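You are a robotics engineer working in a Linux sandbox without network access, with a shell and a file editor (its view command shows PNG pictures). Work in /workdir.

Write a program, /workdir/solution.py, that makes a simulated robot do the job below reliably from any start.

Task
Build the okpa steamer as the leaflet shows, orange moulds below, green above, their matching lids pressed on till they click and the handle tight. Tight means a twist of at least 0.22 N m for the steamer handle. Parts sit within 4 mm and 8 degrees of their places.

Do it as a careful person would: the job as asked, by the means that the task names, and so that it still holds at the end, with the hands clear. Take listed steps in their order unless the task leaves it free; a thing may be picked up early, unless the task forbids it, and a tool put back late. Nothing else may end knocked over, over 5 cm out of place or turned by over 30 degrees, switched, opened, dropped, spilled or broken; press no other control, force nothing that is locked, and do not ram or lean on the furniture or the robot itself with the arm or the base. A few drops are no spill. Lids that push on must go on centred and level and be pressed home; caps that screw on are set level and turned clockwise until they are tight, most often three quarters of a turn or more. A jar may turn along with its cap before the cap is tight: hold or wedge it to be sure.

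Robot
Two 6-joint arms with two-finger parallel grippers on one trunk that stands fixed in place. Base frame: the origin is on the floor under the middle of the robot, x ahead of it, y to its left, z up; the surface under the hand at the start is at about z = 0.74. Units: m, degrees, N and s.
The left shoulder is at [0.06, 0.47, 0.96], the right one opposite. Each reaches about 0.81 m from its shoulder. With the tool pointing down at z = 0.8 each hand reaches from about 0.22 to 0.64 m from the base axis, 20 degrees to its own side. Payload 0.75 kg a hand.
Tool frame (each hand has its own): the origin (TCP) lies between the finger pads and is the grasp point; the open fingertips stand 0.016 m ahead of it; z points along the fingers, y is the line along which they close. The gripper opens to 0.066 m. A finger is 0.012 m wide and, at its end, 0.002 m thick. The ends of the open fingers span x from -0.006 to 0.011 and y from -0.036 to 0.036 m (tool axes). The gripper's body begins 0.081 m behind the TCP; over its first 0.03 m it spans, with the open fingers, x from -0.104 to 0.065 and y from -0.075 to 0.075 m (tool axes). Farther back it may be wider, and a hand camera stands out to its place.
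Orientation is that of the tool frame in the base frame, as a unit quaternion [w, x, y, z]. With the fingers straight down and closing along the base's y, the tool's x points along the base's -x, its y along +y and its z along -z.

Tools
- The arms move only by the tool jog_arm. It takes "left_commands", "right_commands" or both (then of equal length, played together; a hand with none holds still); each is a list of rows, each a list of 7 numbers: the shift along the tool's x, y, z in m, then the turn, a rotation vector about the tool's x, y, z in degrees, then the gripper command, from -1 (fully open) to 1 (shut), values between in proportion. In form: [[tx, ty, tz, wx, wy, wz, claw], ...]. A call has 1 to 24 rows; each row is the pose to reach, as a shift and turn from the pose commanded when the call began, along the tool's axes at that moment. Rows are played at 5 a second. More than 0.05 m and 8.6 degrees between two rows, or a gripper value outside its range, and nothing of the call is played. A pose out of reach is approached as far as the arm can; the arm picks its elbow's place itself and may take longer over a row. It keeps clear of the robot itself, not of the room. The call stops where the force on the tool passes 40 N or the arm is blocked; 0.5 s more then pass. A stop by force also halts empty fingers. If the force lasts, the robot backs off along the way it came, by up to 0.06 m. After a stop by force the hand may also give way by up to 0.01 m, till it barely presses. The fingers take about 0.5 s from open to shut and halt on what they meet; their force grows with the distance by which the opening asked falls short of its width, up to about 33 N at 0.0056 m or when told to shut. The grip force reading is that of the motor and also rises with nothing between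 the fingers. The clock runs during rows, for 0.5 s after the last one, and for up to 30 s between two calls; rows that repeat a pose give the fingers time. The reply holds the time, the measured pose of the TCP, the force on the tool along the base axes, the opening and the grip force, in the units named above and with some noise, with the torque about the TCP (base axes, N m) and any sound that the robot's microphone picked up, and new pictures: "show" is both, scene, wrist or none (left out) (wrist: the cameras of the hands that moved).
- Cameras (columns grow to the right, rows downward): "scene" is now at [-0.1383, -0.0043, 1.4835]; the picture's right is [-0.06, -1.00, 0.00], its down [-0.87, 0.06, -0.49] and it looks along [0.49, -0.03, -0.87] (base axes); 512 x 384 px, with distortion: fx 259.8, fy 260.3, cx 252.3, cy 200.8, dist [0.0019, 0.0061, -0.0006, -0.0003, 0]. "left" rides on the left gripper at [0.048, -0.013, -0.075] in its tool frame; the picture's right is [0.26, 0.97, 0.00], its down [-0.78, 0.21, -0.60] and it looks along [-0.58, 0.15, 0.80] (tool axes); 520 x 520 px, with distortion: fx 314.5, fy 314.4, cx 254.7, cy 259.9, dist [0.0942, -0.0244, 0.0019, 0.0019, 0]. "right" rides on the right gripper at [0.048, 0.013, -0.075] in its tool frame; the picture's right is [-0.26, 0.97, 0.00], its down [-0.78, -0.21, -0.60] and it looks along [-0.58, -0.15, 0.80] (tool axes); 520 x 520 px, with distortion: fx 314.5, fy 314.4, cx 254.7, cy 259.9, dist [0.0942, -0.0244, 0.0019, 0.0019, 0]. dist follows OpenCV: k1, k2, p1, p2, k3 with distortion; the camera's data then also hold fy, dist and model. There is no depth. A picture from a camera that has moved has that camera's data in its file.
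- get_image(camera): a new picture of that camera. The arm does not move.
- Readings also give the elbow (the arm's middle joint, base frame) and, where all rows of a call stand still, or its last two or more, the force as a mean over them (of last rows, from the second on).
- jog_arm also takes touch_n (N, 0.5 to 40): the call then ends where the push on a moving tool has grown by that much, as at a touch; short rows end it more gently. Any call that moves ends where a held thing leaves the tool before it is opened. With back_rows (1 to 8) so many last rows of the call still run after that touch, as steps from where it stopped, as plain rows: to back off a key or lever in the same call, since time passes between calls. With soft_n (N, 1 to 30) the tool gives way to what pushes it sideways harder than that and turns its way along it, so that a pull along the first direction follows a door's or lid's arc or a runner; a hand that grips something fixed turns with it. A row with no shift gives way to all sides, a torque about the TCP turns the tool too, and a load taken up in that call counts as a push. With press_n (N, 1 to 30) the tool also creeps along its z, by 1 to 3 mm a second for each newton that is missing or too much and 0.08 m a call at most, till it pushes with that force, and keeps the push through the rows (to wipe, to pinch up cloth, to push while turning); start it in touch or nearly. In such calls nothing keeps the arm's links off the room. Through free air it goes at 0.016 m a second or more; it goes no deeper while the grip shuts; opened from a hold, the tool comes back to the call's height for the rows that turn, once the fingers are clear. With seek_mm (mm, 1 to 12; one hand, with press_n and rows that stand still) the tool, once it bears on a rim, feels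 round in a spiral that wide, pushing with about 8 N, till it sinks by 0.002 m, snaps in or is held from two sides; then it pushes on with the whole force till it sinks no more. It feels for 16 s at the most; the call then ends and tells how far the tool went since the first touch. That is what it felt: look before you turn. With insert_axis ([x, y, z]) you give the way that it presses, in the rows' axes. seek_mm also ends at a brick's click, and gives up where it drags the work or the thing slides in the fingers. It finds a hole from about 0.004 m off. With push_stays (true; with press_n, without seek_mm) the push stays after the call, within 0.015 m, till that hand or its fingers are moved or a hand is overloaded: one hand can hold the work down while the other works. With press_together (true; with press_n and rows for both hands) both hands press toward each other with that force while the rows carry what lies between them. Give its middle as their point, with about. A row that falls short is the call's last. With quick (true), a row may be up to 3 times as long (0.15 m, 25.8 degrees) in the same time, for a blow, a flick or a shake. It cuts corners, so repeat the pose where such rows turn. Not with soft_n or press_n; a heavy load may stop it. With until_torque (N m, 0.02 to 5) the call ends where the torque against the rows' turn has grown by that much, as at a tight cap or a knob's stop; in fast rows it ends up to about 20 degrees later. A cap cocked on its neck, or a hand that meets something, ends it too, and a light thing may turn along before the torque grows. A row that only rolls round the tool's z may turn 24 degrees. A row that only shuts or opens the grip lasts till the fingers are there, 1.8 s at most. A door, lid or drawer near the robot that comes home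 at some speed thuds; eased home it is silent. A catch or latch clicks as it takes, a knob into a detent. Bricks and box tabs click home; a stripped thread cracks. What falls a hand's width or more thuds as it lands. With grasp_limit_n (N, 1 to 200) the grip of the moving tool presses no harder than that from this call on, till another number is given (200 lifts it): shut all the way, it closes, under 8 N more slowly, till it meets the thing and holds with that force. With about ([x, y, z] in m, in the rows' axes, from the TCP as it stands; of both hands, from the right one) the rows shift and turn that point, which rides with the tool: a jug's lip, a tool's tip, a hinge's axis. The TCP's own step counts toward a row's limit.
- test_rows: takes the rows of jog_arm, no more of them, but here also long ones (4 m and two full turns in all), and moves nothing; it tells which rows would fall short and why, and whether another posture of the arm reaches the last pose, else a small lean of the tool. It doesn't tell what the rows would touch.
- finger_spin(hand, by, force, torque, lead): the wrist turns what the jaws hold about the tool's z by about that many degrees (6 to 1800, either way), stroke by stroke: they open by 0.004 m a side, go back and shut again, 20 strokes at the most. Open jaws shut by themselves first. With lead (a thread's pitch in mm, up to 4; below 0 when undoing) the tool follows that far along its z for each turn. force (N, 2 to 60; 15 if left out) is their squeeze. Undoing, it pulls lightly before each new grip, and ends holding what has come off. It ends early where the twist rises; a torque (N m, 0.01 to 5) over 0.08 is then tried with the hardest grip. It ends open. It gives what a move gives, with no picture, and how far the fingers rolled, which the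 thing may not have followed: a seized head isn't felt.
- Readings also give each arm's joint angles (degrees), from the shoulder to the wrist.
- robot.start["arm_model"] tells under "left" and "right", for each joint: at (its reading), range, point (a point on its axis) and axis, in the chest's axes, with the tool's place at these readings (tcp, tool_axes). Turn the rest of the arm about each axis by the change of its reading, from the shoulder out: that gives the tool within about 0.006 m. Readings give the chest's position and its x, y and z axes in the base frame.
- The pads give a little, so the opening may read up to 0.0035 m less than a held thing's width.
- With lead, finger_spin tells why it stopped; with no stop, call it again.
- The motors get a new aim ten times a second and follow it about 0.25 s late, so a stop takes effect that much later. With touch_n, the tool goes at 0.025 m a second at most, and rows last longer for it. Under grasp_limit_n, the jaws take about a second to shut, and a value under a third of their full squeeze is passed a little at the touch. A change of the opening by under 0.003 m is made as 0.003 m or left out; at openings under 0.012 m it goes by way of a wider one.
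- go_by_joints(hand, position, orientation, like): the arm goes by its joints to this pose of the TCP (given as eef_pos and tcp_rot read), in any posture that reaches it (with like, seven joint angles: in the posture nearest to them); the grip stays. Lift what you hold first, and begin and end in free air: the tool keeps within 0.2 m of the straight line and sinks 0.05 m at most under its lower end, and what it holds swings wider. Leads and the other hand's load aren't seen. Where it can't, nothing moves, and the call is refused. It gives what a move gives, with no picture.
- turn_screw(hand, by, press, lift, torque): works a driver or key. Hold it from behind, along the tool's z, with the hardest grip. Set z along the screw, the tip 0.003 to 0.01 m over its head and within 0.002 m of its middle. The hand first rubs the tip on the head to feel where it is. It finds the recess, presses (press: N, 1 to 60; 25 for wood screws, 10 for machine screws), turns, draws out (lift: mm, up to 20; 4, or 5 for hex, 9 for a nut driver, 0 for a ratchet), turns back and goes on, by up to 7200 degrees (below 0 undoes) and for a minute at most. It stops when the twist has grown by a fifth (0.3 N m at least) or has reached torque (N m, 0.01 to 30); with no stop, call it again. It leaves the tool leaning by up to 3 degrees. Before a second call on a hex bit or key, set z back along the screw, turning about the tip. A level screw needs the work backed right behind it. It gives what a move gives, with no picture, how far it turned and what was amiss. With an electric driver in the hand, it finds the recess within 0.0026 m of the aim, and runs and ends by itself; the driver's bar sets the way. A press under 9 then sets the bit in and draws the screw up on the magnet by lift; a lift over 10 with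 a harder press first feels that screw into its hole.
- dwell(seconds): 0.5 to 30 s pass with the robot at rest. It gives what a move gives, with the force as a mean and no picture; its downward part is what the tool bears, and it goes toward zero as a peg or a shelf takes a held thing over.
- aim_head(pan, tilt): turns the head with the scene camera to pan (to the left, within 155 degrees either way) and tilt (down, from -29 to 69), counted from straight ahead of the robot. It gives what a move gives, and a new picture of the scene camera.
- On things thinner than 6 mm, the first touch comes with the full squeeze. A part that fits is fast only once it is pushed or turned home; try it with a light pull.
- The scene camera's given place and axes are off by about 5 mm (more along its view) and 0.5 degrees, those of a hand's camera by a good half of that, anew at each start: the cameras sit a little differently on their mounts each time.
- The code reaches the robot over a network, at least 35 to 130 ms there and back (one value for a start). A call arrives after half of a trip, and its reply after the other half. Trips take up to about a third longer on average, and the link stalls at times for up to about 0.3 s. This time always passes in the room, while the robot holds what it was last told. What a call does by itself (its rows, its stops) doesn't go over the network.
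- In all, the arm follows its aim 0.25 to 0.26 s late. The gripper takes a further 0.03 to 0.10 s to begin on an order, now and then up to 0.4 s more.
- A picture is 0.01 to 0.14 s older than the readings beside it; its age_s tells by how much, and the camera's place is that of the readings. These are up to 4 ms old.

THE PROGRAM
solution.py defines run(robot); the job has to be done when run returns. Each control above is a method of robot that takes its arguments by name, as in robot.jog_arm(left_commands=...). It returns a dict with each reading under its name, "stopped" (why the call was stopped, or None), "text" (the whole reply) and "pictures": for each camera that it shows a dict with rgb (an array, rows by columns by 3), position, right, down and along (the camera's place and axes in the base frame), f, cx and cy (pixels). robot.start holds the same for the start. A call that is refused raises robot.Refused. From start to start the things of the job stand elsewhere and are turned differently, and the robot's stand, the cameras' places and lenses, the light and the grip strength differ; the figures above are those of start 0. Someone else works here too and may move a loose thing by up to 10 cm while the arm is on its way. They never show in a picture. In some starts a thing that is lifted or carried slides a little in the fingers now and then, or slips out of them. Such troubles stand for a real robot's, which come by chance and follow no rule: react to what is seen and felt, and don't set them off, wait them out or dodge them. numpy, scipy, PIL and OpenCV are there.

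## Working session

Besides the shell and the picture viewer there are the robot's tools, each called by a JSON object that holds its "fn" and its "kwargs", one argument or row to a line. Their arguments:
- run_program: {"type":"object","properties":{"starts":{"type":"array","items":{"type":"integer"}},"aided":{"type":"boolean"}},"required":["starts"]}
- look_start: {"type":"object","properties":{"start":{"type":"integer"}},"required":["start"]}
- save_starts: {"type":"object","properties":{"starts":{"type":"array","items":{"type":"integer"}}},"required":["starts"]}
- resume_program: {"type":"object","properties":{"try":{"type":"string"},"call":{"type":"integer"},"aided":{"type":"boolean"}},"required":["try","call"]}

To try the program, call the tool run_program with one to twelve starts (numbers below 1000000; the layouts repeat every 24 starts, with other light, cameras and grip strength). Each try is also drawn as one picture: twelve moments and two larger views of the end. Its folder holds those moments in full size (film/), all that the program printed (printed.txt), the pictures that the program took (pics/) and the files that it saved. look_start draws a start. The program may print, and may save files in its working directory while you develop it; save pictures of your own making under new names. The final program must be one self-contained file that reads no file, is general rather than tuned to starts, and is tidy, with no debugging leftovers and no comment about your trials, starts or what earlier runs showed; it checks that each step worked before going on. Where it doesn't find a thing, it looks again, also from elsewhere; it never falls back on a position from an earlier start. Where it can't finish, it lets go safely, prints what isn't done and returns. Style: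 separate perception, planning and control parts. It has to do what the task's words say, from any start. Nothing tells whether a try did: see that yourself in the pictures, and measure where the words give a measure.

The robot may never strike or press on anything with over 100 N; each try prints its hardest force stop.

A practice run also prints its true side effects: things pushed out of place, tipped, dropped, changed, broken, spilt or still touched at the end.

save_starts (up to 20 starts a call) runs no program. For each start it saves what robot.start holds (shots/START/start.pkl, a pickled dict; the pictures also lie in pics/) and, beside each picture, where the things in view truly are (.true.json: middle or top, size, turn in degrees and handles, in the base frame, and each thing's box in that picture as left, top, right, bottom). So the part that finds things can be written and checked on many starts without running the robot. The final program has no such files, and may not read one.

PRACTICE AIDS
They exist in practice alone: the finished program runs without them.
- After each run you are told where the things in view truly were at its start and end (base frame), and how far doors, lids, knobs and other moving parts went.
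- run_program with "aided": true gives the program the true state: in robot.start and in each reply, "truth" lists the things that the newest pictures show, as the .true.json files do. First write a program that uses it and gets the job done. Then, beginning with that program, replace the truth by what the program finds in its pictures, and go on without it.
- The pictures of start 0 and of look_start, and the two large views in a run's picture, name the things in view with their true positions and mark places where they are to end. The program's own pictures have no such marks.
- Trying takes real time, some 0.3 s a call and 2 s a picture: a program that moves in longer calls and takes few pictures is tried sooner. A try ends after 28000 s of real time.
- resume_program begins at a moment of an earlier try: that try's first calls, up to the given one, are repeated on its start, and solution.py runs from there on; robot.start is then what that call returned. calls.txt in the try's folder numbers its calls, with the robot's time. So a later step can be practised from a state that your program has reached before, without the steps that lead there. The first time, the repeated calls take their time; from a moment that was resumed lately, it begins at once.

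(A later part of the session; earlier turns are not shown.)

```bash
cd /workdir; cat src/00*.py src/10_geometry.py src/30_world.py
```

```text
"""Build the okpa steamer with two arms.

The file has five sections: geometry and models, perception, planning, control, and the job itself.
Lengths are in metres and angles in radians, except in the tables of part sizes (millimetres).
A pose is a 4 x 4 matrix.  A part's own frame has its origin in the middle of its bottom and z up its axis.
"""
import itertools

import cv2
import numpy as np
from scipy.spatial.transform import Rotation

# ======================================================================================================
# Geometry and models
# ======================================================================================================

MM = 1e-3
DEG = np.pi / 180
UP = np.array([0.0, 0.0, 1.0])
TABLE = 0.74
TABLE_EDGE = 0.255
BOARD = 0.009
SIDES = ("left", "right")


def opposite(side):
    return SIDES[side == "left"]


def norm(v):
    return float(np.linalg.norm(v))


def unit(v):
    return v / np.maximum(np.linalg.norm(v, axis=-1, keepdims=True), 1e-12)


def wrap(angle, period=2 * np.pi):
    return (angle + period / 2) % period - period / 2


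def skew(v):
    return np.array([[0, -v[2], v[1]], [v[2], 0, -v[0]], [-v[1], v[0], 0.0]])


def rot(vector):
    return cv2.Rodrigues(np.array(vector, float))[0]


def rotvec(R):
    return Rotation.from_matrix(R).as_rotvec()


def rot_y(a):
    c, s = np.cos(a), np.sin(a)
    return np.array([[c, 0, s], [0, 1.0, 0], [-s, 0, c]])


def rot_z(a):
    c, s = np.cos(a), np.sin(a)
    return np.array([[c, -s, 0], [s, c, 0], [0, 0, 1.0]])


def rot_between(a, b):
    """The smallest rotation that takes direction a to direction b."""
    axis = np.cross(a, b)
    angle = np.arctan2(norm(axis), a @ b)
    return rot(angle * unit(axis if norm(axis) > 1e-9 else np.cross(a, [0.6, 0.8, 0.1])))


def pose(R=np.eye(3), p=(0, 0, 0)):
    T = np.eye(4)
    T[:3, :3], T[:3, 3] = R, p
    return T


def inverse(T):
    return pose(T[:3, :3].T, -T[:3, :3].T @ T[:3, 3])


def carry(T, points):
    return points @ T[:3, :3].T + T[:3, 3]


def nudge(T, step, turn=(0, 0, 0)):
    """T shifted, and turned about its own origin, both along the outer axes."""
    return pose(rot(turn) @ T[:3, :3], T[:3, 3] + step)


def difference(A, B):
    """The shift and turn that nudge B into A."""
    return np.r_[A[:3, 3] - B[:3, 3], rotvec(A[:3, :3] @ B[:3, :3].T)]


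def blend(A, B, share):
    d = difference(B, A) * share
    return nudge(A, d[:3], d[3:])


def tilt_of(T):
    return float(np.arccos(np.clip(T[2, 2], -1, 1)))


def yaw_of(T):
    return float(np.arctan2(T[1, 0] - T[0, 1], T[0, 0] + T[1, 1]))


def spread(shift, turn):
    """A covariance for a pose from the deviations of its position and its orientation."""
    return np.diag(np.r_[np.ones(3) * shift, np.ones(3) * turn] ** 2)


def turned(covariance, R):
    B = np.kron(np.eye(2), R)
    return B @ covariance @ B.T


def lever(arm):
    """How a shift and turn of a body moves a point of it, at the end of this arm."""
    return np.block([[np.eye(3), -skew(arm)], [np.zeros((3, 3)), np.eye(3)]])


def leaning(yaw, lean):
    """A tool that points down, leaning its fingers out toward yaw, and closes along the level."""
    return rot_z(yaw) @ rot_y(-lean) @ np.diag([-1.0, 1.0, -1.0])


# ---- The arms ----------------------------------------------------------------------------------------

SHOULDER = {"left": np.array([0.06, 0.47, 0.96]), "right": np.array([0.06, -0.47, 0.96])}
UPPER_ARM = np.array([0.06, 0.0, 0.3])
UPPER_LENGTH, UPPER_BEND = np.hypot(0.06, 0.3), np.arctan2(0.06, 0.3)
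FOREARM, HAND = 0.3, 0.2
JOINT_LOW = np.array([-170, -60, 28, -165, 6, -171]) * DEG
JOINT_HIGH = np.array([170, 67, 152, 165, 122, 171]) * DEG
JOINT_SIGNS = {"left": np.array([-1, 1, 1, -1, 1, -1]), "right": np.ones(6)}


def forward(side, q):
    """The tool's pose at the joint angles q, and each joint's axis and a point on it."""
    R0 = rot_z(q[0])
    R1 = R0 @ rot_y(q[1])
    R2 = R1 @ rot_y(q[2])
    R3 = R2 @ rot_z(q[3])
    R5 = R3 @ rot_y(q[4]) @ rot_z(q[5])
    shoulder = SHOULDER[side]
    elbow = shoulder + R1 @ UPPER_ARM
    wrist = elbow + FOREARM * R2[:, 2]
    axes = np.array([UP, R0[:, 1], R0[:, 1], R2[:, 2], R3[:, 1], R5[:, 2]])
    return pose(R5, wrist + HAND * R5[:, 2]), axes, np.array([shoulder, shoulder, elbow, wrist, wrist, wrist])


def jacobian(side, q, point):
    """How each joint shifts and turns a point that rides with the tool."""
    _, axes, points = forward(side, q)
    return np.vstack([np.cross(axes, point - points).T, axes.T])


def backward(side, T):
    """The joint angles, elbow up, that put the tool at T; None beyond the reach."""
    v = T[:3, 3] - HAND * T[:3, 2] - SHOULDER[side]
    c = (v @ v - UPPER_LENGTH ** 2 - FOREARM ** 2) / (2 * UPPER_LENGTH * FOREARM)
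    if abs(c) > 1:
        return None
    bend = np.arccos(c)
    q0 = np.arctan2(v[1], v[0])
    q1 = np.arctan2(np.hypot(v[0], v[1]), v[2]) - UPPER_BEND
    q1 -= np.arctan2(FOREARM * np.sin(bend), UPPER_LENGTH + FOREARM * c)
    q2 = bend + UPPER_BEND
    M = (rot_z(q0) @ rot_y(q1 + q2)).T @ T[:3, :3]
    return np.array([q0, q1, q2, np.arctan2(M[1, 2], M[0, 2]), np.arccos(np.clip(M[2, 2], -1, 1)),
                     np.arctan2(M[2, 1], -M[2, 0])])


def read_joints(side, reply):
    """Joint angles from a reply, refined by its finer reading of the tool's pose."""
    q = np.delete(reply[side + "_joint angles"], 2) * JOINT_SIGNS[side] * DEG
    w, x, y, z = reply[side + "_tcp_rot"]
    read = pose(Rotation.from_quat([x, y, z, w]).as_matrix(), reply[side + "_eef_pos"])
    weight = np.array([10, 10, 10, 1, 1, 1.0])
    A = np.vstack([jacobian(side, q, read[:3, 3]) * weight[:, None], np.eye(6)])
    b = np.r_[difference(read, forward(side, q)[0]) * weight, np.zeros(6)]
    return q + np.linalg.lstsq(A, b, rcond=None)[0]


# ---- The gripper -------------------------------------------------------------------------------------

FULL_OPENING = 0.066
CAMERA_MOUNT = {"left": pose(rot(np.array([-31.11, -24.0, 72.5]) * DEG), (0.0482, -0.0128, -0.0746)),
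                "right": pose(rot(np.array([-25.64, -33.38, 100.87]) * DEG), (0.0482, 0.0128, -0.0746))}
# Blocks between two rectangles (z, x from, x to, y from, y to); a finger's y counts from its pad.
FINGER = ((16, -1.33, 8.66, 0.04, 1.69), (-45, -22.96, 20.77, 5.94, 28.53))
KNUCKLE = ((-38, -21, 26, 1, 27), (-78, -21, 26, 1, 27))
BODY = [((-77, -19, 19, -78, 78), (-102, -19, 19, -78, 78)),  # the fingers' rail
        ((-100, -32, 32, -42, 42), (-230, -36, 36, -46, 46)),  # motor and wrist
        ((-88, -105, -20, -23, 23), (-135, -105, -20, -23, 23))]  # the block on its back
CAMERA_CASE = ((-70, 30, 63, 0, 26), (-100, 20, 66, 0, 26))
PAD = np.array([0.0035, 0.0, 0.010])  # the middle of the pads' tips, where things are held


def block(near, far, side=1, gap=0.0):
    corners = [(x, side * (y + gap / MM / 2), z) for z, x0, x1, y0, y1 in (near, far)
               for x, y in ((x0, y0), (x1, y0), (x1, y1), (x0, y1))]
    return np.array(corners) * MM


def finger_blocks(opening):
    return [block(*shape, side, opening) for shape in (FINGER, KNUCKLE) for side in (1, -1)]


def hand_blocks(side, opening):
    return finger_blocks(opening) + [block(*b) for b in BODY] + [block(*CAMERA_CASE, 1 if side == "right" else -1)]


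# ---- The parts ---------------------------------------------------------------------------------------

def surface_points(outline, spacing=0.008):
    points = []
    for a, b in zip(outline[:-1], outline[1:]):
        for r, h in np.linspace(a, b, int(norm(b - a) / spacing) + 1, endpoint=False):
            angles = np.linspace(0, 2 * np.pi, int(2 * np.pi * r / max(spacing, r / 6)) + 4, endpoint=False)
            points.append(np.column_stack([r * np.cos(angles), r * np.sin(angles), h + 0 * angles]))
    points = np.vstack(points)
    return points[np.unique(np.round(points / (0.5 * spacing)), axis=0, return_index=True)[1]]


class Shape:
    """A turned part.  Of its outline (radius, height), some corners show as rings and some walls as limbs."""

    def __init__(self, outline, rings, walls, holes=()):
        self.outline = np.array(outline, float) * MM
        self.rings, self.walls = rings, walls
        self.holes = np.array(holes).reshape(-1, 2) * MM
        self.radius, self.height = self.outline.max(axis=0)
        self.middle, self.surface = UP * self.height / 2, surface_points(self.outline)
        self.size = np.hypot(self.radius, self.height / 2)
        (r0, h0), (r1, h1) = self.outline[:-1].T, self.outline[1:].T
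        h1 = np.where(h1 == h0, h0 + 1e-5, h1)
        self.slope = (r1 - r0) / (h1 - h0)
        self.base, self.low, self.high = r0 - self.slope * h0, np.minimum(h0, h1), np.maximum(h0, h1)

    def depth(self, eye, rays):
        """How far each ray from the eye goes till it meets the part."""
        start, rise = self.base + self.slope * eye[2], self.slope * rays[:, 2:]
        a = (rays[:, :2] ** 2).sum(axis=1, keepdims=True) - rise ** 2
        b = rays[:, :2] @ eye[:2, None] - start * rise
        square = b * b - a * (eye[:2] @ eye[:2] - start ** 2)
        root = np.sqrt(np.maximum(square, 0))
        t = np.stack([-b - root, -b + root]) / np.where(a == 0, 1e-12, a)
        h = eye[2] + t * rays[:, 2:]
        hit = (square > 0) & (t > 0) & (h >= self.low) & (h <= self.high)
        for x, y in self.holes:
            hit &= np.hypot(eye[0] + t * rays[:, :1] - x, eye[1] + t * rays[:, 1:2] - y) > HOLE_RADIUS
        return np.where(hit, t, np.inf).min(axis=(0, 2))

    def contour(self, eye, step):
        """Points on the edges that the eye sees, their tangents, and on which side (if any) the part ends."""
        circles = [(0, 0, *self.outline[i]) for i in self.rings]
        circles += [(x, y, HOLE_RADIUS, PLATE) for x, y in self.holes]
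        points, tangents = [], []
        for x, y, r, h in circles:
            a = np.linspace(0, 2 * np.pi, int(np.clip(2 * np.pi * r / step, 6, 110)), endpoint=False)
            points.append(np.column_stack([x + r * np.cos(a), y + r * np.sin(a), h + 0 * a]))
            tangents.append(np.column_stack([-np.sin(a), np.cos(a), 0 * a]))
        for i in self.walls:
            cosine = (self.base[i] + self.slope[i] * eye[2]) / max(np.hypot(*eye[:2]), 1e-9)
            count = int(np.clip(round((self.high[i] - self.low[i]) / step), 1, 30))
            h = self.low[i] + (np.arange(count) + 0.5) / count * (self.high[i] - self.low[i])
            r = self.base[i] + self.slope[i] * h
            for sign in (1, -1) if abs(cosine) < 1 else ():
                a = np.arctan2(eye[1], eye[0]) + sign * np.arccos(cosine)
                points.append(np.column_stack([r * np.cos(a), r * np.sin(a), h]))
                tangents.append(np.tile([self.slope[i] * np.cos(a), self.slope[i] * np.sin(a), 1], (count, 1)))
        points, tangents = np.vstack(points), unit(np.vstack(tangents))
        sight = points - eye
        aside = 0.2 * MM * unit(np.cross(sight, tangents))
        beyond = self.depth(eye, unit(np.vstack([sight + aside, sight - aside]))).reshape(2, -1)
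        seen = beyond.max(axis=0) > np.linalg.norm(sight, axis=1) - 1.2 * MM
        outward = np.isinf(beyond[0]) * 1.0 - np.isinf(beyond[1])
        return points[seen], tangents[seen], outward[seen]


class Fingers:
    """The two fingers as a shape that can be fitted to a picture."""

    def __init__(self, opening):
        self.blocks = finger_blocks(opening)[:2]
        self.middle, self.size = np.zeros(3), 0.1

    def contour(self, eye, step):
        points, tangents, outward = [], [], []
        for corners in self.blocks:
            sight = (corners - eye) @ rot_between(UP, unit(corners.mean(axis=0) - eye))
            hull = cv2.convexHull((sight[:, :2] / sight[:, 2:]).astype(np.float32), returnPoints=False)[:, 0]
            for a, b in np.sort([hull, np.roll(hull, 1)], axis=0).T:
                if a < 4:
                    share = np.linspace(0.3, 0.7, 3) if b < 4 else np.linspace(0.03, 0.7, 20)
                    edge = corners[b] - corners[a]
                    side = np.cross(corners[a] - eye, edge) @ (corners[a] - corners.mean(axis=0))
                    points += list(corners[a] + share[:, None] * edge)
                    tangents += [unit(edge)] * len(share)
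                    outward += [np.sign(side)] * len(share)
        return np.array(points), np.array(tangents), np.array(outward)


HOLE_RADIUS, HOLE_CIRCLE, PLATE = 0.0257, 0.06, 0.0016
COLLAR, BEAD, PLUG = 0.034, 0.0219, 0.0068  # the heights at which the foot bears, and a mould and a lid rest
FOOT = Shape([(0, 150), (3, 150), (3.75, 149), (3.75, 132), (4.9, 128.5), (4.9, 32), (13, 32), (13, 5.6),
              (88, 3.6), (88, 0), (0, 0)], rings=[1, 6, 7, 8], walls=[2, 4, 6])
TIER = Shape([(5.35, 0), (5.35, 25), (13, 25), (13, 1.6), (95, 1.6), (95, 0), (5.35, 0)], rings=[1, 2, 3, 4],
             walls=[2], holes=[rot_z(k * 120 * DEG)[:2, 0] * HOLE_CIRCLE / MM for k in range(3)])
MOULD = Shape([(0, 3), (18.8, 3), (24.2, 23.9), (24.2, 48), (27.05, 48), (27.05, 22.9), (28.5, 22.9),
               (28.5, 21.9), (23.5, 21.9), (21.3, 0), (0, 0)], rings=[3, 4, 6, 7, 9], walls=[4, 8])
LID = Shape([(0, 24), (8, 24), (9, 23), (8, 11), (28, 9.8), (28, 6.8), (24, 6.8), (20, 0), (0, 0)],
            rings=[2, 3, 4, 5, 7], walls=[2, 6])
SPACER = Shape([(5.3, 0), (5.3, 50), (11, 50), (11, 0), (5.3, 0)], rings=[0, 1, 2, 3], walls=[2])
HANDLE = Shape([(0, 68.6), (13.6, 68.6), (17.5, 64.7), (17.5, 50.6), (11.3, 44.7), (8.4, 44.7), (11.5, 22.4),
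                (11.5, 0), (0, 0)], rings=[1, 2, 3, 7], walls=[1, 2, 3, 5, 6])

# Each kind of part: its shape, the tint that sets it off from its background, and how many there are.
KINDS = {"foot": (FOOT, None, 1), "tier": (TIER, None, 2),
         "orange mould": (MOULD, "orange", 3), "green mould": (MOULD, "green", 3),
         "orange lid": (LID, "orange", 3), "green lid": (LID, "green", 3),
         "handle": (HANDLE, "dark", 1), "spacer": (SPACER, None, 1)}


def spun_like(shape, T, like):
    """T turned about its own axis, as far as the shape looks the same, to lie nearest to like."""
    angle = yaw_of(inverse(T) @ like)
    if len(shape.holes):
        angle -= wrap(angle, 120 * DEG)
    return T @ pose(rot_z(angle))


def lowest(shape, T):
    return float(carry(T, shape.surface)[:, 2].min())

def resting_poses(shape, fallen=False):
    """How a shape may rest about the origin of a level top: as it was laid out, or else after a fall."""
    def lying(height, slope, count):
        return [pose(rot_z(2 * np.pi * k / count), UP * height) @ pose(rot_y(np.pi / 2 - slope * DEG))
                @ pose(p=-shape.middle) for k in range(count)]

    if shape is TIER:
        return [pose(rot_z(k * 15 * DEG)) for k in range(8)]
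    if shape is HANDLE:
        return [pose()] if fallen else lying(0.0157, 7.3, 14)
    if not fallen or shape is FOOT:
        return [pose()]
    if shape is SPACER:
        return lying(shape.radius, 0, 16)[:8]
< truncated lines 352-402 >
...03), (1.5 * DEG, 1.5 * DEG, 6 * DEG))
    if shape is SPACER and tilt_of(T) < 45 * DEG:
        return spread((0.012, 0.012, 0.005), 2 * DEG)
    return spread((0.012, 0.012, 0.005), 11 * DEG)


class Part:
    """A part of the steamer.  Its local pose is in the base frame, or in the tool's frame while it is held."""

    def __init__(self, kind, index):
        self.kind, self.index = kind, index
        self.shape, self.tint, _ = KINDS[kind]
        self.local = self.holder = self.bearer = None
        self.confirmed = self.built = False

    @property
    def known(self):
        return self.local is not None

    @property
    def T(self):
        return self.holder.now @ self.local if self.holder else self.local

    @property
    def middle(self):
        return carry(self.T, self.shape.middle)


class Mounting:
    """How an arm differs from its readings: joint offsets, the seat of its base, the seat of its camera."""

    def __init__(self, side, index):
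        self.side, self.index = side, index
        self.offsets, self.base, self.camera = np.zeros(6), pose(p=SHOULDER[side]), CAMERA_MOUNT[side]
        self.frame = pose()
        self.q, self.width = np.zeros(6), FULL_OPENING

    def read(self, reply):
        self.q, self.width = read_joints(self.side, reply), reply[self.side + "_grip_width"]

    @property
    def now(self):
        return self.tool(self.q)

    def correct(self, change):
        self.offsets = self.offsets + change[:6]
        self.base = nudge(self.base, change[6:9], change[9:12])
        self.camera = nudge(self.camera, change[12:15], change[15:])
        self.frame = self.base @ pose(p=-SHOULDER[self.side])

    def tool(self, q):
        return self.frame @ forward(self.side, q + self.offsets)[0]

    def joints(self, T):
        """The readings at which the tool truly is at T; None where the arm cannot go."""
        q = backward(self.side, inverse(self.frame) @ T)
        if q is not None:
            q = q - self.offsets
            if np.all(q > JOINT_LOW) and np.all(q < JOINT_HIGH):
                return q
        return None

    def sensitivity(self, q, point):
        """How a point that rides with the camera moves with each of the eighteen errors."""
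        tool = self.tool(q)
        eye = (tool @ self.camera)[:3, 3]
        return np.hstack([jacobian(self.side, q + self.offsets, point), lever(point - self.base[:3, 3]),
                          lever(point - eye) @ np.kron(np.eye(2), tool[:3, :3])])


class World:
    """The poses of the parts and the errors of both arms, kept together in one Kalman filter."""

    FIRST_DOUBT = np.r_[np.array([1.2, 0.7, 0.7, 2.5, 2.5, 2.5]) * DEG, [3 * MM] * 3, [0.4 * DEG] * 3,
                        [0.4 * MM] * 3, [0.15 * DEG] * 3]
    GRIP_DOUBT = spread(np.array([2.5, 0.7, 2.5]) * MM, np.array([1.5, 5, 1.5]) * DEG)
    GOOD_FIT = 0.55

    def __init__(self):
        self.mountings = {side: Mounting(side, np.arange(18) + 18 * k) for k, side in enumerate(SIDES)}
        kinds = [kind for kind, (_, _, count) in KINDS.items() for _ in range(count)]
        self.parts = [Part(kind, np.arange(6) + 36 + 6 * k) for k, kind in enumerate(kinds)]
        self.foot = self.parts[0]
        self.P = np.diag(np.r_[self.FIRST_DOUBT, self.FIRST_DOUBT, np.ones(6 * len(kinds))] ** 2)

    def read(self, reply):
        for mounting in self.mountings.values():
            mounting.read(reply)

    def known(self):
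        return [part for part in self.parts if part.known]

    def lying_about(self):
        return [part for part in self.known() if not part.holder]

    def built(self):
        return [part for part in self.parts if part.built]

    def missing(self, kind):
        return [part for part in self.parts if part.kind == kind and not part.known]

    def put(self, part, local, doubt):
        """Start a part's estimate afresh."""
        part.local = local
        self.P[part.index, :] = self.P[:, part.index] = 0
        self.P[np.ix_(part.index, part.index)] = doubt

    def forget(self, part):
        part.local, part.holder, part.confirmed, part.built = None, None, False, False

    def loosen(self, parts, doubt):
        """Allow for a movement of these parts as one body, about the origin of the first."""
        G = np.zeros((len(self.P), 6))
        for part in parts:
            G[part.index] = lever(part.local[:3, 3] - parts[0].local[:3, 3])
        self.P += G @ doubt @ G.T

    def unsettle(self):
        """Allow for what a touch does to the steamer: it shifts, its tiers rock and its moulds slide."""
        leeway = {FOOT: spread(np.array([1, 1, 0]) * MM, np.array([0, 0, 1]) * DEG),
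                  TIER: spread(0.15 * MM, np.array([0.7, 0.7, 1.2]) * DEG), MOULD: spread(0.5 * MM, 0.4 * DEG)}
        for part in self.built():
            if part.shape in leeway:
                self.loosen(self.with_load(part), leeway[part.shape])

    def with_load(self, part):
        return [part] + [above for other in self.built() if other.bearer is part for above in self.with_load(other)]

    def build_in(self, part, bearer, T, play):
        """A part has gone into its seat at T, which ties it to its bearer."""
        H = self.dependence(part) - lever(T[:3, 3] - bearer.T[:3, 3]) @ self.dependence(bearer)
        noise = spread(np.array([play, play, MM]), np.array([1.5, 1.5, 60]) * DEG)
        self.update(part, H, difference(spun_like(part.shape, T, part.T), part.T), noise)
        part.built, part.bearer = True, bearer

    def take(self, part, mounting, height):
        """The jaws have shut on a part at this height on its axis, and have centred it between them."""
        grip = inverse(mounting.now) @ part.T
        held = carry(grip, UP * height) * [1, 0, 1]
        R = rot_between(grip[:3, 2], unit(grip[:3, 2] * [1, 0, 1])) @ grip[:3, :3]
        spin = np.outer(np.r_[0, 0, 0, R[:, 2]], np.r_[0, 0, 0, R[:, 2]]) * (3 * DEG) ** 2
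        G = lever(-R[:, 2] * height)
        self.put(part, pose(R, held - R[:, 2] * height), G @ self.GRIP_DOUBT @ G.T + spin)
        part.holder = mounting

    def let_go(self, part):
        F = np.eye(len(self.P))
        F[part.index] = self.dependence(part)
        self.P = F @ self.P @ F.T
        part.local, part.holder = part.T, None

    def dependence(self, part):
        """How a part's pose in the base frame moves with the filter's state."""
        H = np.zeros((6, len(self.P)))
        H[:, part.index] = np.eye(6)
        if part.holder:
            H[:, part.index] = np.kron(np.eye(2), part.holder.now[:3, :3])
            H[:, part.holder.index[:12]] = part.holder.sensitivity(part.holder.q, part.T[:3, 3])[:, :12]
        return H

    def update(self, part, H, miss, noise):
        """Take in a measurement.  A part that is only a guess so far changes nothing but itself."""
        gain = np.linalg.solve(H @ self.P @ H.T + noise, H @ self.P).T
        if not part.confirmed:
            gain *= np.isin(np.arange(len(gain)), part.index)[:, None]
        change, kept = gain @ miss, np.eye(len(gain)) - gain @ H
        self.P = kept @ self.P @ kept.T + gain @ noise @ gain.T
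        for mounting in self.mountings.values():
            mounting.correct(change[mounting.index])
        for other in self.known():
            other.local = nudge(other.local, *change[other.index].reshape(2, 3))

    def in_the_way(self, camera, part=None):
        back = inverse(camera)
        return [(other.shape, back @ other.T, bool(part and part.tint and part.tint == other.tint))
                for other in self.known() if other is not part]

    def observe(self, shot, parts):
        """Fit these parts in a hand camera's picture.  Tells of each that should show whether it did."""
        index = shot.mounting.index
        self.P[index, index] += (0.015 * self.FIRST_DOUBT) ** 2
        shown = {part: self.observe_part(shot, part) for part in parts}
        return {part: seen for part, seen in shown.items() if seen is not None}

    def observe_part(self, shot, part):
        """Only a clear fit from close by may show a loose part far from where it is expected."""
        camera, shape = shot.camera, part.shape
        expected = inverse(camera) @ part.T
        middle = carry(expected, shape.middle)
        if norm(middle) > 0.55 or np.abs(middle[:2]).max() > 0.85 * middle[2] + shape.size:
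            return None
        others = self.in_the_way(camera, part)
        *_, outward, share = shot.outline(shape, expected, others)
        if share < (0.2 if part.confirmed else 0.45) or len(outward) < 15:
            return None
        H = self.dependence(part)
        H[:, shot.mounting.index] -= shot.mounting.sensitivity(shot.q, part.T[:3, 3])
        doubt = H @ self.P @ H.T
        may_jump = part.confirmed and not part.built and norm(middle) < 0.26 and share > 0.4
        options = [(0, None, None, 0, 0)]
        for more in (0, resting_doubt(shape, part.T) + spread(0, 4 * DEG))[:1 + may_jump]:
            if max(option[0] for option in options) < 0.72:
                for fit in shot.locate(shape, part.tint, expected, turned(doubt + more, camera[:3, :3].T), others):
                    miss, noise = fit.measurement(shape, camera, part.T)
                    surprise = miss @ np.linalg.solve(doubt + noise, miss)
                    needed = self.GOOD_FIT + (surprise > 30) * (0.1 if may_jump else 1)
                    note('cand',part.kind,fit.quality,fit.share,share,miss,surprise)
                    if fit.quality > needed and fit.share > 0.6 * share:
                        merit = fit.quality * min(fit.share / share, 1) ** 0.2 - 0.003 * min(surprise, 30)
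                        options.append((merit, miss, noise, surprise, fit.quality))
        _, miss, noise, surprise, quality = max(options, key=lambda option: option[0])
        if miss is None:
            return False if share > 0.5 else None
        note('fit',shot.mounting.side,part.index[0],part.kind,bool(part.holder),quality,share,miss,surprise)
        if surprise > 30:
            self.loosen([part], spread(2 * norm(miss[:3]), 2 * norm(miss[3:])))
        self.update(part, H, miss, noise)
        return True

    def is_free(self, shape, T):
        return all(gap(shape, T, other.shape, other.T) > 0.75 * (shape.radius + other.shape.radius)
                   for other in self.lying_about())

    def spot(self, picture, kinds):
        """Search the scene camera's picture for large parts whose place is not known."""
        view, camera = View(picture), stated_camera(picture)
        for kind in filter(self.missing, kinds):
            shape = KINDS[kind][0]
            for score, T in scan(view, camera, kind, resting_poses(shape)):
                if score > 0.55 and self.missing(kind) and self.is_free(shape, T):
                    part = self.missing(kind)[0]
                    self.put(part, T, resting_doubt(shape, T))
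                    part.confirmed = True

    def search(self, shots, kinds, fallen=False):
        """Search pictures of the hands' cameras for missing parts.  Other pictures must bear a find out."""
        for kind in kinds:
            shape, tried = KINDS[kind][0], []
            for shot in shots:
                if not self.missing(kind):
                    break
                camera = shot.camera
                for score, T in scan(shot, camera, kind, resting_poses(shape, fallen), self.in_the_way(camera)):
                    new = all(gap(shape, T, shape, other) > 0.01 or score > best + 0.05 for best, other in tried)
                    if score > 0.5 and new and self.missing(kind) and self.is_free(shape, T):
                        tried.append((score, T))
                        self.try_out(self.missing(kind)[0], T, score, [shot] + [s for s in shots if s is not shot])

    def follow_steamer(self, shots):
        """Search pictures for the steamer's top tier, or its bare foot, and move all its parts along."""
        steamer = self.built()
        top = max((part for part in steamer if part.shape in (FOOT, TIER)), key=lambda part: part.T[2, 3])
        for shot in shots:
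            for _, T in scan(shot, shot.camera, top.kind, resting_poses(top.shape), level=top.T[2, 3]):
                if gap(top.shape, T, top.shape, top.T) < 0.16:
                    before = [part.local for part in steamer]
                    shift = pose(rot_z(yaw_of(spun_like(top.shape, T, top.T))), np.r_[T[:2, 3], top.T[2, 3]])
                    shift = shift @ inverse(pose(rot_z(yaw_of(top.T)), top.T[:3, 3]))
                    for part in steamer:
                        part.local = shift @ part.local
                    self.loosen(steamer, spread((0.008, 0.008, 0), (0, 0, 4 * DEG)))
                    votes = [vote for other in shots for vote in self.observe(other, steamer).values()]
                    if sum(votes) >= max(2, 0.6 * len(votes)):
                        return True
                    for part, local in zip(steamer, before):
                        part.local = local
        return False

    def try_out(self, part, T, score, shots):
        self.put(part, T, resting_doubt(part.shape, T))
        votes = []
        for shot in shots:
            votes += self.observe(shot, [part]).values()
            if votes.count(False) > 1 + votes.count(True):
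                break
        rests = -0.006 < lowest(part.shape, part.T) - TABLE < BOARD + 0.006
        part.confirmed = rests and sum(votes) >= max(1 if score > 0.75 else 2, 0.6 * len(votes))
        if not part.confirmed:
            self.forget(part)


class Shot(View):
    """A picture that a hand's camera has just taken, with the hands blanked out."""

    def __init__(self, world, side, picture):
        super().__init__(picture)
        self.mounting = world.mountings[side]
        self.q = self.mounting.q
        for hand in world.mountings.values():
            for corners in finger_blocks(hand.width) if hand.side == side else hand_blocks(hand.side, hand.width):
                self.hide(carry(inverse(self.camera) @ hand.now, corners))

    @property
    def camera(self):
        return self.mounting.tool(self.q) @ self.mounting.camera


def stated_camera(picture):
    U, _, V = np.linalg.svd(np.column_stack([picture["right"], picture["down"], picture["along"]]))
    return pose(U @ V, picture["position"])



class Tabletop(View):
    """The scene camera's picture, asked where the table is bare and flat."""

    def __init__(self, picture):
        super().__init__(picture)
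        self.back = inverse(stated_camera(picture))
        gx, gy = gradients(cv2.GaussianBlur(np.log(self.rgb + 14), (0, 0), 1.0))
        self.steps = np.sqrt((gx * gx + gy * gy).sum(axis=2))

    def bare(self, point, radius):
        patch = point + surface_points(np.array([[0, 0], [radius + 0.015, 0]]), 0.004)
        return np.percentile(sample(self.steps, self.project(carry(self.back, patch))[None]), 97) < 0.04cat: 'src/00*.py': No such file or directory
```

```bash
cd /workdir; tail -n 15 src/10_geometry.py; sed -n 1,50p src/30_world.py
```

```text
         "orange mould": (MOULD, "orange", 3), "green mould": (MOULD, "green", 3),
         "orange lid": (LID, "orange", 3), "green lid": (LID, "green", 3),
         "handle": (HANDLE, "dark", 1), "spacer": (SPACER, None, 1)}


def spun_like(shape, T, like):
    """T turned about its own axis, as far as the shape looks the same, to lie nearest to like."""
    angle = yaw_of(inverse(T) @ like)
    if len(shape.holes):
        angle -= wrap(angle, 120 * DEG)
    return T @ pose(rot_z(angle))


def lowest(shape, T):
    return float(carry(T, shape.surface)[:, 2].min())

def resting_poses(shape, fallen=False):
    """How a shape may rest about the origin of a level top: as it was laid out, or else after a fall."""
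    def lying(height, slope, count):
        return [pose(rot_z(2 * np.pi * k / count), UP * height) @ pose(rot_y(np.pi / 2 - slope * DEG))
                @ pose(p=-shape.middle) for k in range(count)]

    if shape is TIER:
        return [pose(rot_z(k * 15 * DEG)) for k in range(8)]
    if shape is HANDLE:
        return [pose()] if fallen else lying(0.0157, 7.3, 14)
    if not fallen or shape is FOOT:
        return [pose()]
    if shape is SPACER:
        return lying(shape.radius, 0, 16)[:8]
    if shape is MOULD:
        return lying(0.028, 0, 10) + [pose(rot_y(np.pi), UP * shape.height)]
    return lying(0.015, -55, 8)


def scan(view, camera, kind, rests, others=(), level=TABLE + BOARD / 2):
    """All the places at a level where this kind of part seems to rest: (score, pose), best first."""
    shape, tint, _ = KINDS[kind]
    back, spacing, found = inverse(camera), 0.07, []
    faint = 0.12 + np.median(view.tints[tint]) if tint else 0
    for x in np.arange(0.25, 0.76, spacing):
        for y in np.arange(-0.70, 0.71, spacing):
            middle = carry(back, np.array([x, y, level + 0.015]))
            u, reach = view.project(middle), int(0.62 * spacing * view.focal[0] / norm(middle))
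            column, row = np.maximum(u - reach, 0).astype(int)
            window = np.s_[row:max(int(u[1]) + reach, 0), column:max(int(u[0]) + reach, 0)]
            tinted = view.free[window] > 0
            if tint:
                tinted &= view.tints[tint][window] > faint
            if not 0.05 < middle[2] or reach > 90 or reach < 26 * (shape.size < 0.03) or not tinted.any():
                continue
            tries = [(*view.slide(shape, tint, back @ pose(p=(x, y, level)) @ rest, reach), rest) for rest in rests]
            score, T, rest = max(tries, key=lambda t: t[0])
            sight = carry(camera @ T, shape.middle) - camera[:3, 3]
            offset = carry(rest, shape.middle)
            place = camera[:3, 3] + sight * (level + offset[2] - camera[2, 3]) / sight[2] - offset
            if score > 0.12 and 0.2 < place[0] < 0.78:
                found.append((score, pose(p=place) @ rest))
    best, rated = [], []
    for _, T in sorted(found, key=lambda f: -f[0]):
        if len(best) < 10 and all(gap(shape, T, shape, other) > shape.radius for other in best):
            best.append(T)
    for T in best:
        score, slid = view.slide(shape, tint, back @ T, 4)
        fit = view.fit(shape, tint, slid, turned(resting_doubt(shape, T), back[:3, :3]), (4, 3, 2, 2), others)
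```

```bash
cd /workdir; cat src/40_planning.py src/50_transfer.py
```

```text
# ======================================================================================================
# Planning
# ======================================================================================================

class Room:
    """Tells how near a hand, and what it holds, comes to the table, the parts and the other hand."""

    FACES = np.array([[0, 1, 2], [4, 5, 6], [0, 1, 4], [1, 2, 5], [2, 3, 6], [3, 0, 7]])
    BETWEEN_HANDS = 0.025

    def __init__(self, world, side, opening, without=(), load=None, floor=TABLE + BOARD, other_hand=()):
        things = np.vstack([carry(part.T, part.shape.surface) for part in world.lying_about() if part not in without]
                           + [np.zeros((1, 3))])
        corners = np.array(hand_blocks(opposite(side), FULL_OPENING))
        hand = np.unique(((corners[:, None] + corners[:, :, None]) / 2).reshape(-1, 3), axis=0)
        self.points = np.vstack([things] + [carry(T, hand) for T in other_hand])
        self.margins = np.where(np.arange(len(self.points)) < len(things), 0, self.BETWEEN_HANDS)
        blocks = np.array(hand_blocks(side, opening))
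        a, b, c = blocks[:, self.FACES].transpose(2, 0, 1, 3)
        normals = unit(np.cross(b - a, c - a))
        normals *= np.sign((normals * (a - blocks.mean(axis=1, keepdims=True))).sum(axis=2, keepdims=True))
        self.normals, self.levels = normals.reshape(-1, 3), (normals * a).sum(axis=2).ravel()
        self.corners, self.load = blocks.reshape(-1, 3), load
        self.floors = np.where(self.corners[:, 2] > 0, floor, TABLE + BOARD)

    def clearance(self, T):
        nearest = min((carry(T, self.corners)[:, 2] - self.floors).min(), 0.05)
        local = carry(inverse(T), self.points)
        close = (np.abs(local - [-0.02, 0, -0.105]) - [0.125, 0.115, 0.16]).max(axis=1) < self.margins
        if close.any():
            outside = (local[close] @ self.normals.T - self.levels).reshape(close.sum(), -1, len(self.FACES))
            nearest = min(nearest, (outside.max(axis=2).min(axis=1) - self.margins[close]).min())
        if self.load:
            shape, grip = self.load.shape, self.load.local
            x, y, z = (carry(inverse(grip), local) - shape.middle).T
            outside = np.maximum(np.hypot(x, y) - shape.radius, np.abs(z) - shape.height / 2) - self.margins
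            nearest = min(nearest, outside.min(), lowest(shape, T @ grip) - TABLE - BOARD)
        return nearest


def backed(T, distance):
    return T @ pose(p=-UP * distance)


def raised(T, height):
    return nudge(T, UP * height)


def joint_path(start, end, share=1.0):
    """Steps in joint space that suit the arm's speed and the limits on a row."""
    turn = np.abs(end - start)
    count = int(max(turn.max() / (4.6 * DEG), turn[:3].sum() / (3.6 * DEG), turn.sum() / (9 * DEG)) / share) + 1
    return list(np.linspace(start, end, count + 1)[1:])


def straight_path(mounting, start, end, step):
    d = difference(end, start)
    count = int(max(norm(d[:3]) / step, norm(d[3:]) / (300 * DEG * step), 0)) + 1
    path = [mounting.joints(blend(start, end, (k + 1) / count)) for k in range(count)]
    return None if any(q is None for q in path) else path


def route(mounting, room, start, end):
    """The lowest way between two postures that keeps clear, else the clearest: (clearance lacking, legs)."""
    ends = [mounting.tool(q) for q in (start, end)]
    slack = [room.clearance(T) - 3 * MM for T in ends]

    def over(q, T, height):
        inward = unit((SHOULDER[mounting.side] - T[:3, 3]) * [1, 1, 0])
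        lifted = (mounting.joints(nudge(T, UP * max(height - T[2, 3], 0) + inward * pull))
                  for pull in (0, 0.02, 0.05, 0.1))
        return next((found for found in lifted if found is not None), q)

    def shortfall(q):
        T = mounting.tool(q)
        wanted = min(0.022, *(s + 0.15 * norm((T - end)[:3, 3]) for s, end in zip(slack, ends)))
        return wanted - room.clearance(T)

    options = []
    for height in TABLE + np.array([0, 0.09, 0.12, 0.15, 0.18, 0.21, 0.24, 0.28, 0.33]):
        stops = [start, over(start, ends[0], height), over(end, ends[1], height), end]
        legs = [(a, b) for a, b in zip(stops, stops[1:]) if np.abs(a - b).max() > 1e-6] or [(start, end)]
        worst = max(shortfall(q) for a, b in legs for q in joint_path(a, b, 0.5))
        options.append((worst, [joint_path(a, b) for a, b in legs]))
        if worst <= 0:
            break
    return min(options, key=lambda option: option[0])


def strain(q):
    """How awkward a posture is: stretched out, with a straight wrist, or twisted."""
    if q is None:
        return np.inf
    q = q / DEG
    return ((max(60 - q[2], 0) / 20) ** 2 + (max(22 - q[4], 0) / 10) ** 2
            + (q[3] / 90) ** 2 + (q[5] / 150) ** 2 + (max(q[2] - 138, 0) / 8) ** 2
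            + (max(q[4] - 110, 0) / 8) ** 2)


def viewpoint(mounting, room, point, distance, yaw, lean):
    """A posture from which the hand's camera sees the point just below the fingertips."""
    sight = mounting.camera[:3, :3] @ unit(np.array([0, -0.3, 1]))
    options = []
    for turn, tip, farther in itertools.product(np.arange(-60, 61, 15) * DEG, np.arange(-30, 31, 10) * DEG,
                                                (0, 0.04, 0.08, 0.13)):
        R = leaning(yaw + turn, lean + tip)
        T = pose(R, point - R @ (mounting.camera[:3, 3] + sight * (distance + farther)))
        q = mounting.joints(T)
        options.append((0.3 * strain(q) + (turn / 0.5) ** 2 + (tip / 0.35) ** 2 + 8 * farther, T, q))
    for cost, T, q in sorted(options, key=lambda option: option[0]):
        if q is not None and room.clearance(T) > 0.03:
            return q
    return None


def bearing(side, point):
    """The yaw from an arm's shoulder to a point."""
    x, y, _ = point - SHOULDER[side]
    return np.arctan2(y, x)



# ---- Grips and transfers -----------------------------------------------------------------------------

class Hold:
    """Where on its axis a shape is gripped, its width there, and how far the hand may lean from the axis."""

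    def __init__(self, height, width, most, weight):
        self.height, self.width, self.weight = height * MM, width * MM, weight
        self.leans = np.array([a for a in (0, 15, 25, 35, 40, 45, 50, 55, 60, 70, 80, 90, 135, -25, -45, -60, -90)
                               if abs(a) <= most]) * DEG
        self.opening = min(self.width + 0.022, FULL_OPENING)
        self.release = min(self.width + 0.014, FULL_OPENING)

    def fits(self, width):
        return -0.005 < width - self.width < 0.003

    def tool(self, lean, spin):
        R = leaning(spin, lean)
        return pose(R, UP * self.height - R @ PAD)


HOLDS = {FOOT: Hold(22, 26, 60, 4.0), TIER: Hold(16, 26, 55, 1.5), MOULD: Hold(37, 54.1, 135, 0.3),
         LID: Hold(19.8, 17.5, 50, 0.1), SPACER: Hold(37, 22, 90, 0.4), HANDLE: Hold(57.5, 35, 90, 0.4)}
SPINS = np.arange(24) * 15 * DEG
RELAY_COST = 7.0


class Seat:
    """Where a part belongs: over a point of the part that bears it, or on the table.

    The part is lined up within the play, goes straight down from the entry height, and is pressed home
    with the push.
    """

    def __init__(self, bearer, offset, entry, play, push, like=None):
        self.bearer, self.offset, self.entry, self.play, self.push = bearer, offset, entry, play, push
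        self.like, self.part = like, None

    @property
    def T(self):
        if self.bearer is None:
            return self.offset
        R = rot_between(UP, self.bearer.T[:3, 2]) @ rot_z(yaw_of(self.like.T if self.like else self.offset))
        return pose(R, (self.bearer.T @ self.offset)[:3, 3])


def levelled(shape, T):
    """The pose of a lying part, spun about its axis so that its y is level."""
    if tilt_of(T) < 45 * DEG or tilt_of(T) > 135 * DEG:
        return T
    return T @ pose(rot_z(np.arctan2(T[2, 1], T[2, 0])))


def stance_cost(mounting, room, T, lift):
    """How ill a pose of the tool suits gripping or releasing, with the ways up and back from it."""
    if T[2, 2] > -0.3 or abs(T[2, 1]) > 0.5 or mounting.joints(T) is None:
        return np.inf
    ways = (T, backed(T, 0.06), raised(T, lift))
    cost = max(strain(mounting.joints(way)) for way in ways)
    if cost > 8:
        return np.inf
    clear = min(room.clearance(way) for way in ways + (backed(T, 0.025), raised(T, lift / 2)))
    return cost + (max(0.009 - clear, 0) / 0.004) ** 2 if clear > -0.002 else np.inf


def stances(world, side, part, T, opening, lift):
    """The cost of holding a part at T, for each lean and spin of the hand."""
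    hold, T = HOLDS[part.shape], levelled(part.shape, T)
    room = Room(world, side, opening, [part], floor=min(lowest(part.shape, T), TABLE + BOARD))
    return np.array([[stance_cost(world.mountings[side], room, T @ hold.tool(lean, spin), lift) for spin in SPINS]
                     for lean in hold.leans])


def pick_stances(world, side, part):
    return stances(world, side, part, part.T, HOLDS[part.shape].opening, 0.04)


def put_stances(world, side, part, seat):
    return stances(world, side, part, seat.T, HOLDS[part.shape].release, seat.entry + 0.02)


def linked(shape, picks, puts):
    """The cost of each grip for a carry: the hand may spin between as far as the part looks the same."""
    period = 8 if len(shape.holes) else 1
    puts = np.tile(puts.reshape(len(puts), -1, period).min(axis=1), len(SPINS) // period)
    return picks + puts + 0.6 * HOLDS[shape].leans[:, None] ** 2


def plan_grip(world, side, part, seat):
    """The best pose of the tool, in the part's frame, for taking it to a seat; None if there is none."""
    hold = HOLDS[part.shape]
    costs = linked(part.shape, pick_stances(world, side, part), put_stances(world, side, part, seat))
    i, j = np.unravel_index(costs.argmin(), costs.shape)
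    if np.isinf(costs[i, j]):
        return None
    return inverse(part.T) @ levelled(part.shape, part.T) @ hold.tool(hold.leans[i], SPINS[j])


def plan_spin(world, part, seat):
    """How a held part is best spun about its axis in its seat; None if the hand cannot bring it there."""
    room = Room(world, part.holder.side, HOLDS[part.shape].release, floor=TABLE)
    spins = np.arange(0, 360, 120 if len(part.shape.holes) else 5) * DEG
    costs = [stance_cost(part.holder, room, seat.T @ pose(rot_z(spin)) @ inverse(part.local), seat.entry + 0.02)
             for spin in spins]
    return spins[np.argmin(costs)] if np.isfinite(min(costs)) else None


def plan_next(world, parts, seats):
    """Match parts to seats.  Gives the part to go first, its seat, and the arm that can take it there."""
    picks = {(part, side): pick_stances(world, side, part) for part in parts for side in SIDES}
    puts = {(seat, side): put_stances(world, side, parts[0], seat) for seat in seats for side in SIDES}
    best = {(part, seat): min((linked(part.shape, picks[part, side], puts[seat, side]).min(), side) for side in SIDES)
            for part in parts for seat in seats}
    count = min(len(parts), len(seats))
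    matches = [list(zip(some, order)) for some in itertools.combinations(parts, count)
               for order in itertools.permutations(seats, count)]
    match = min(matches, key=lambda pairs: sum(min(best[pair][0], RELAY_COST + 3) for pair in pairs))
    part, seat = min(match, key=lambda pair: best[pair][0])
    return (part, seat, *best[part, seat])


def table_stops(world, part, bare):
    """Free places on the table, well within the reach of both arms: (cost, seat), the best first."""
    shape, spots = part.shape, []
    for x, y in itertools.product(np.arange(TABLE_EDGE + shape.size, 0.61, 0.02), np.arange(-0.5, 0.51, 0.02)):
        spot = pose(p=(x, y, TABLE))
        free = min(gap(shape, spot, other.shape, other.T) - other.shape.radius
                   for other in world.lying_about() if other is not part) - max(shape.radius, shape.height / 2)
        if free > 0.012:
            far = max(norm((spot[:3, 3] - SHOULDER[side])[:2]) for side in SIDES)
            spots.append((far + 2 * max(0.05 - free, 0) + 0.25 * (not bare(spot[:3, 3], shape.size)), spot))
    chosen = []
    for cost, spot in sorted(spots, key=lambda option: option[0]):
        if all(norm((spot - other)[:3, 3]) > 0.07 for _, other in chosen):
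            chosen.append((cost, spot))
    rests = resting_poses(shape)[::2 if shape is TIER else 1]
    return [[(5 * cost, Seat(None, spot @ rest, 0.012, 5 * MM, 1.0)) for rest in rests] for cost, spot in chosen]


def plan_relay(world, part, seat, bare):
    """A stop on the table from which a part can go on to its seat: (cost, arm to bring it there, stop)."""
    shape, options = part.shape, [(np.inf, None, None)]
    picks = {side: pick_stances(world, side, part) for side in SIDES}
    puts = {side: put_stances(world, side, part, seat) for side in SIDES}
    for cost, stop in itertools.chain(*table_stops(world, part, bare)[:6]):
        there = {side: stances(world, side, part, stop.T, HOLDS[shape].opening, 0.04) for side in SIDES}
        onward = min(linked(shape, there[side], puts[side]).min() for side in SIDES)
        options += [(linked(shape, picks[side], there[side]).min() + onward + cost, side, stop) for side in SIDES]
    return min(options, key=lambda option: option[0])


def plan_stop(world, part, bare):
    """A place on the table where a held part can be put down; None if there is none."""
    stops = (stop for _, stop in itertools.chain(*table_stops(world, part, bare)))
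    return next((stop for stop in stops if plan_spin(world, part, stop) is not None), None)


def hole_seats(tier):
    return [Seat(tier, pose(p=(x, y, PLATE - BEAD)), BEAD, 1.5 * MM, 2.0) for x, y in TIER.holes]


def way_up(world, part):
    """How far a part has to go straight up to be free; from the post, that is over its tip."""
    threaded = part.shape is not FOOT and gap(part.shape, part.T, FOOT, world.foot.T) < 0.008
    return max(0.035, (TABLE + FOOT.height + 0.01 - part.T[2, 3]) * threaded)


def plan_tier_yaw(world, mould):
    """The yaw of the tiers at which the arms, and above all the one near this mould, get at the holes best."""
    near = min(SIDES, key=lambda side: norm(mould.middle - SHOULDER[side]))

    def cost(angle):
        seat = Seat(world.foot, pose(p=rot_z(angle - yaw_of(world.foot.T)) @ [HOLE_CIRCLE, 0, 0.012]), BEAD, 0, 0)
        return min(min(put_stances(world, side, mould, seat).min() + 2 * (side != near) for side in SIDES), 30)

    yaws = np.arange(0, 120, 20) * DEG
    return yaws[np.argmin([sum(cost(yaw + k * 120 * DEG) for k in range(3)) for yaw in yaws])]


def plan_stroke(world, side, handle):
    """The longest clockwise stroke that a hand can give the handle: (cost, lean, first spin, last spin)."""
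    hold, mounting = HOLDS[HANDLE], world.mountings[side]
    room = Room(world, side, hold.release, [handle])
    spins = bearing(side, handle.middle) + np.arange(90, -91, -5) * DEG
    options = [(np.inf, 0, 0, 0)]
    for lean in np.arange(0, 66, 5) * DEG:
        tools = [pose(p=handle.T[:3, 3]) @ hold.tool(lean, spin) for spin in spins]
        fine = [stance_cost(mounting, room, T, 0.01) < 3 for T in tools]
        for good, group in itertools.groupby(range(len(spins)), fine.__getitem__):
            group = list(group)
            if good and len(group) > 4:
                options.append((1 / (spins[group[0]] - spins[group[-1]]) + lean, lean, *spins[[group[0], group[-1]]]))
    return min(options)


def tier_seat(foot, yaw=0.0, like=None):
    height = COLLAR + (TIER.height + SPACER.height) * (like is not None)
    return Seat(foot, pose(rot_z(yaw), UP * height), FOOT.height - height, 0.8 * MM, 2, like)


def spacer_seat(foot):
    height = COLLAR + TIER.height
    return Seat(foot, pose(p=UP * height), FOOT.height - height, 0.8 * MM, 2)


def handle_seat(foot):
    height = COLLAR + 2 * TIER.height + SPACER.height
    return Seat(foot, pose(p=UP * height), FOOT.height - height, 0.5 * MM, 4)


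def lid_seat(mould):
    return Seat(mould, pose(p=UP * (MOULD.height - PLUG)), PLUG, 1.2 * MM, 31)
```

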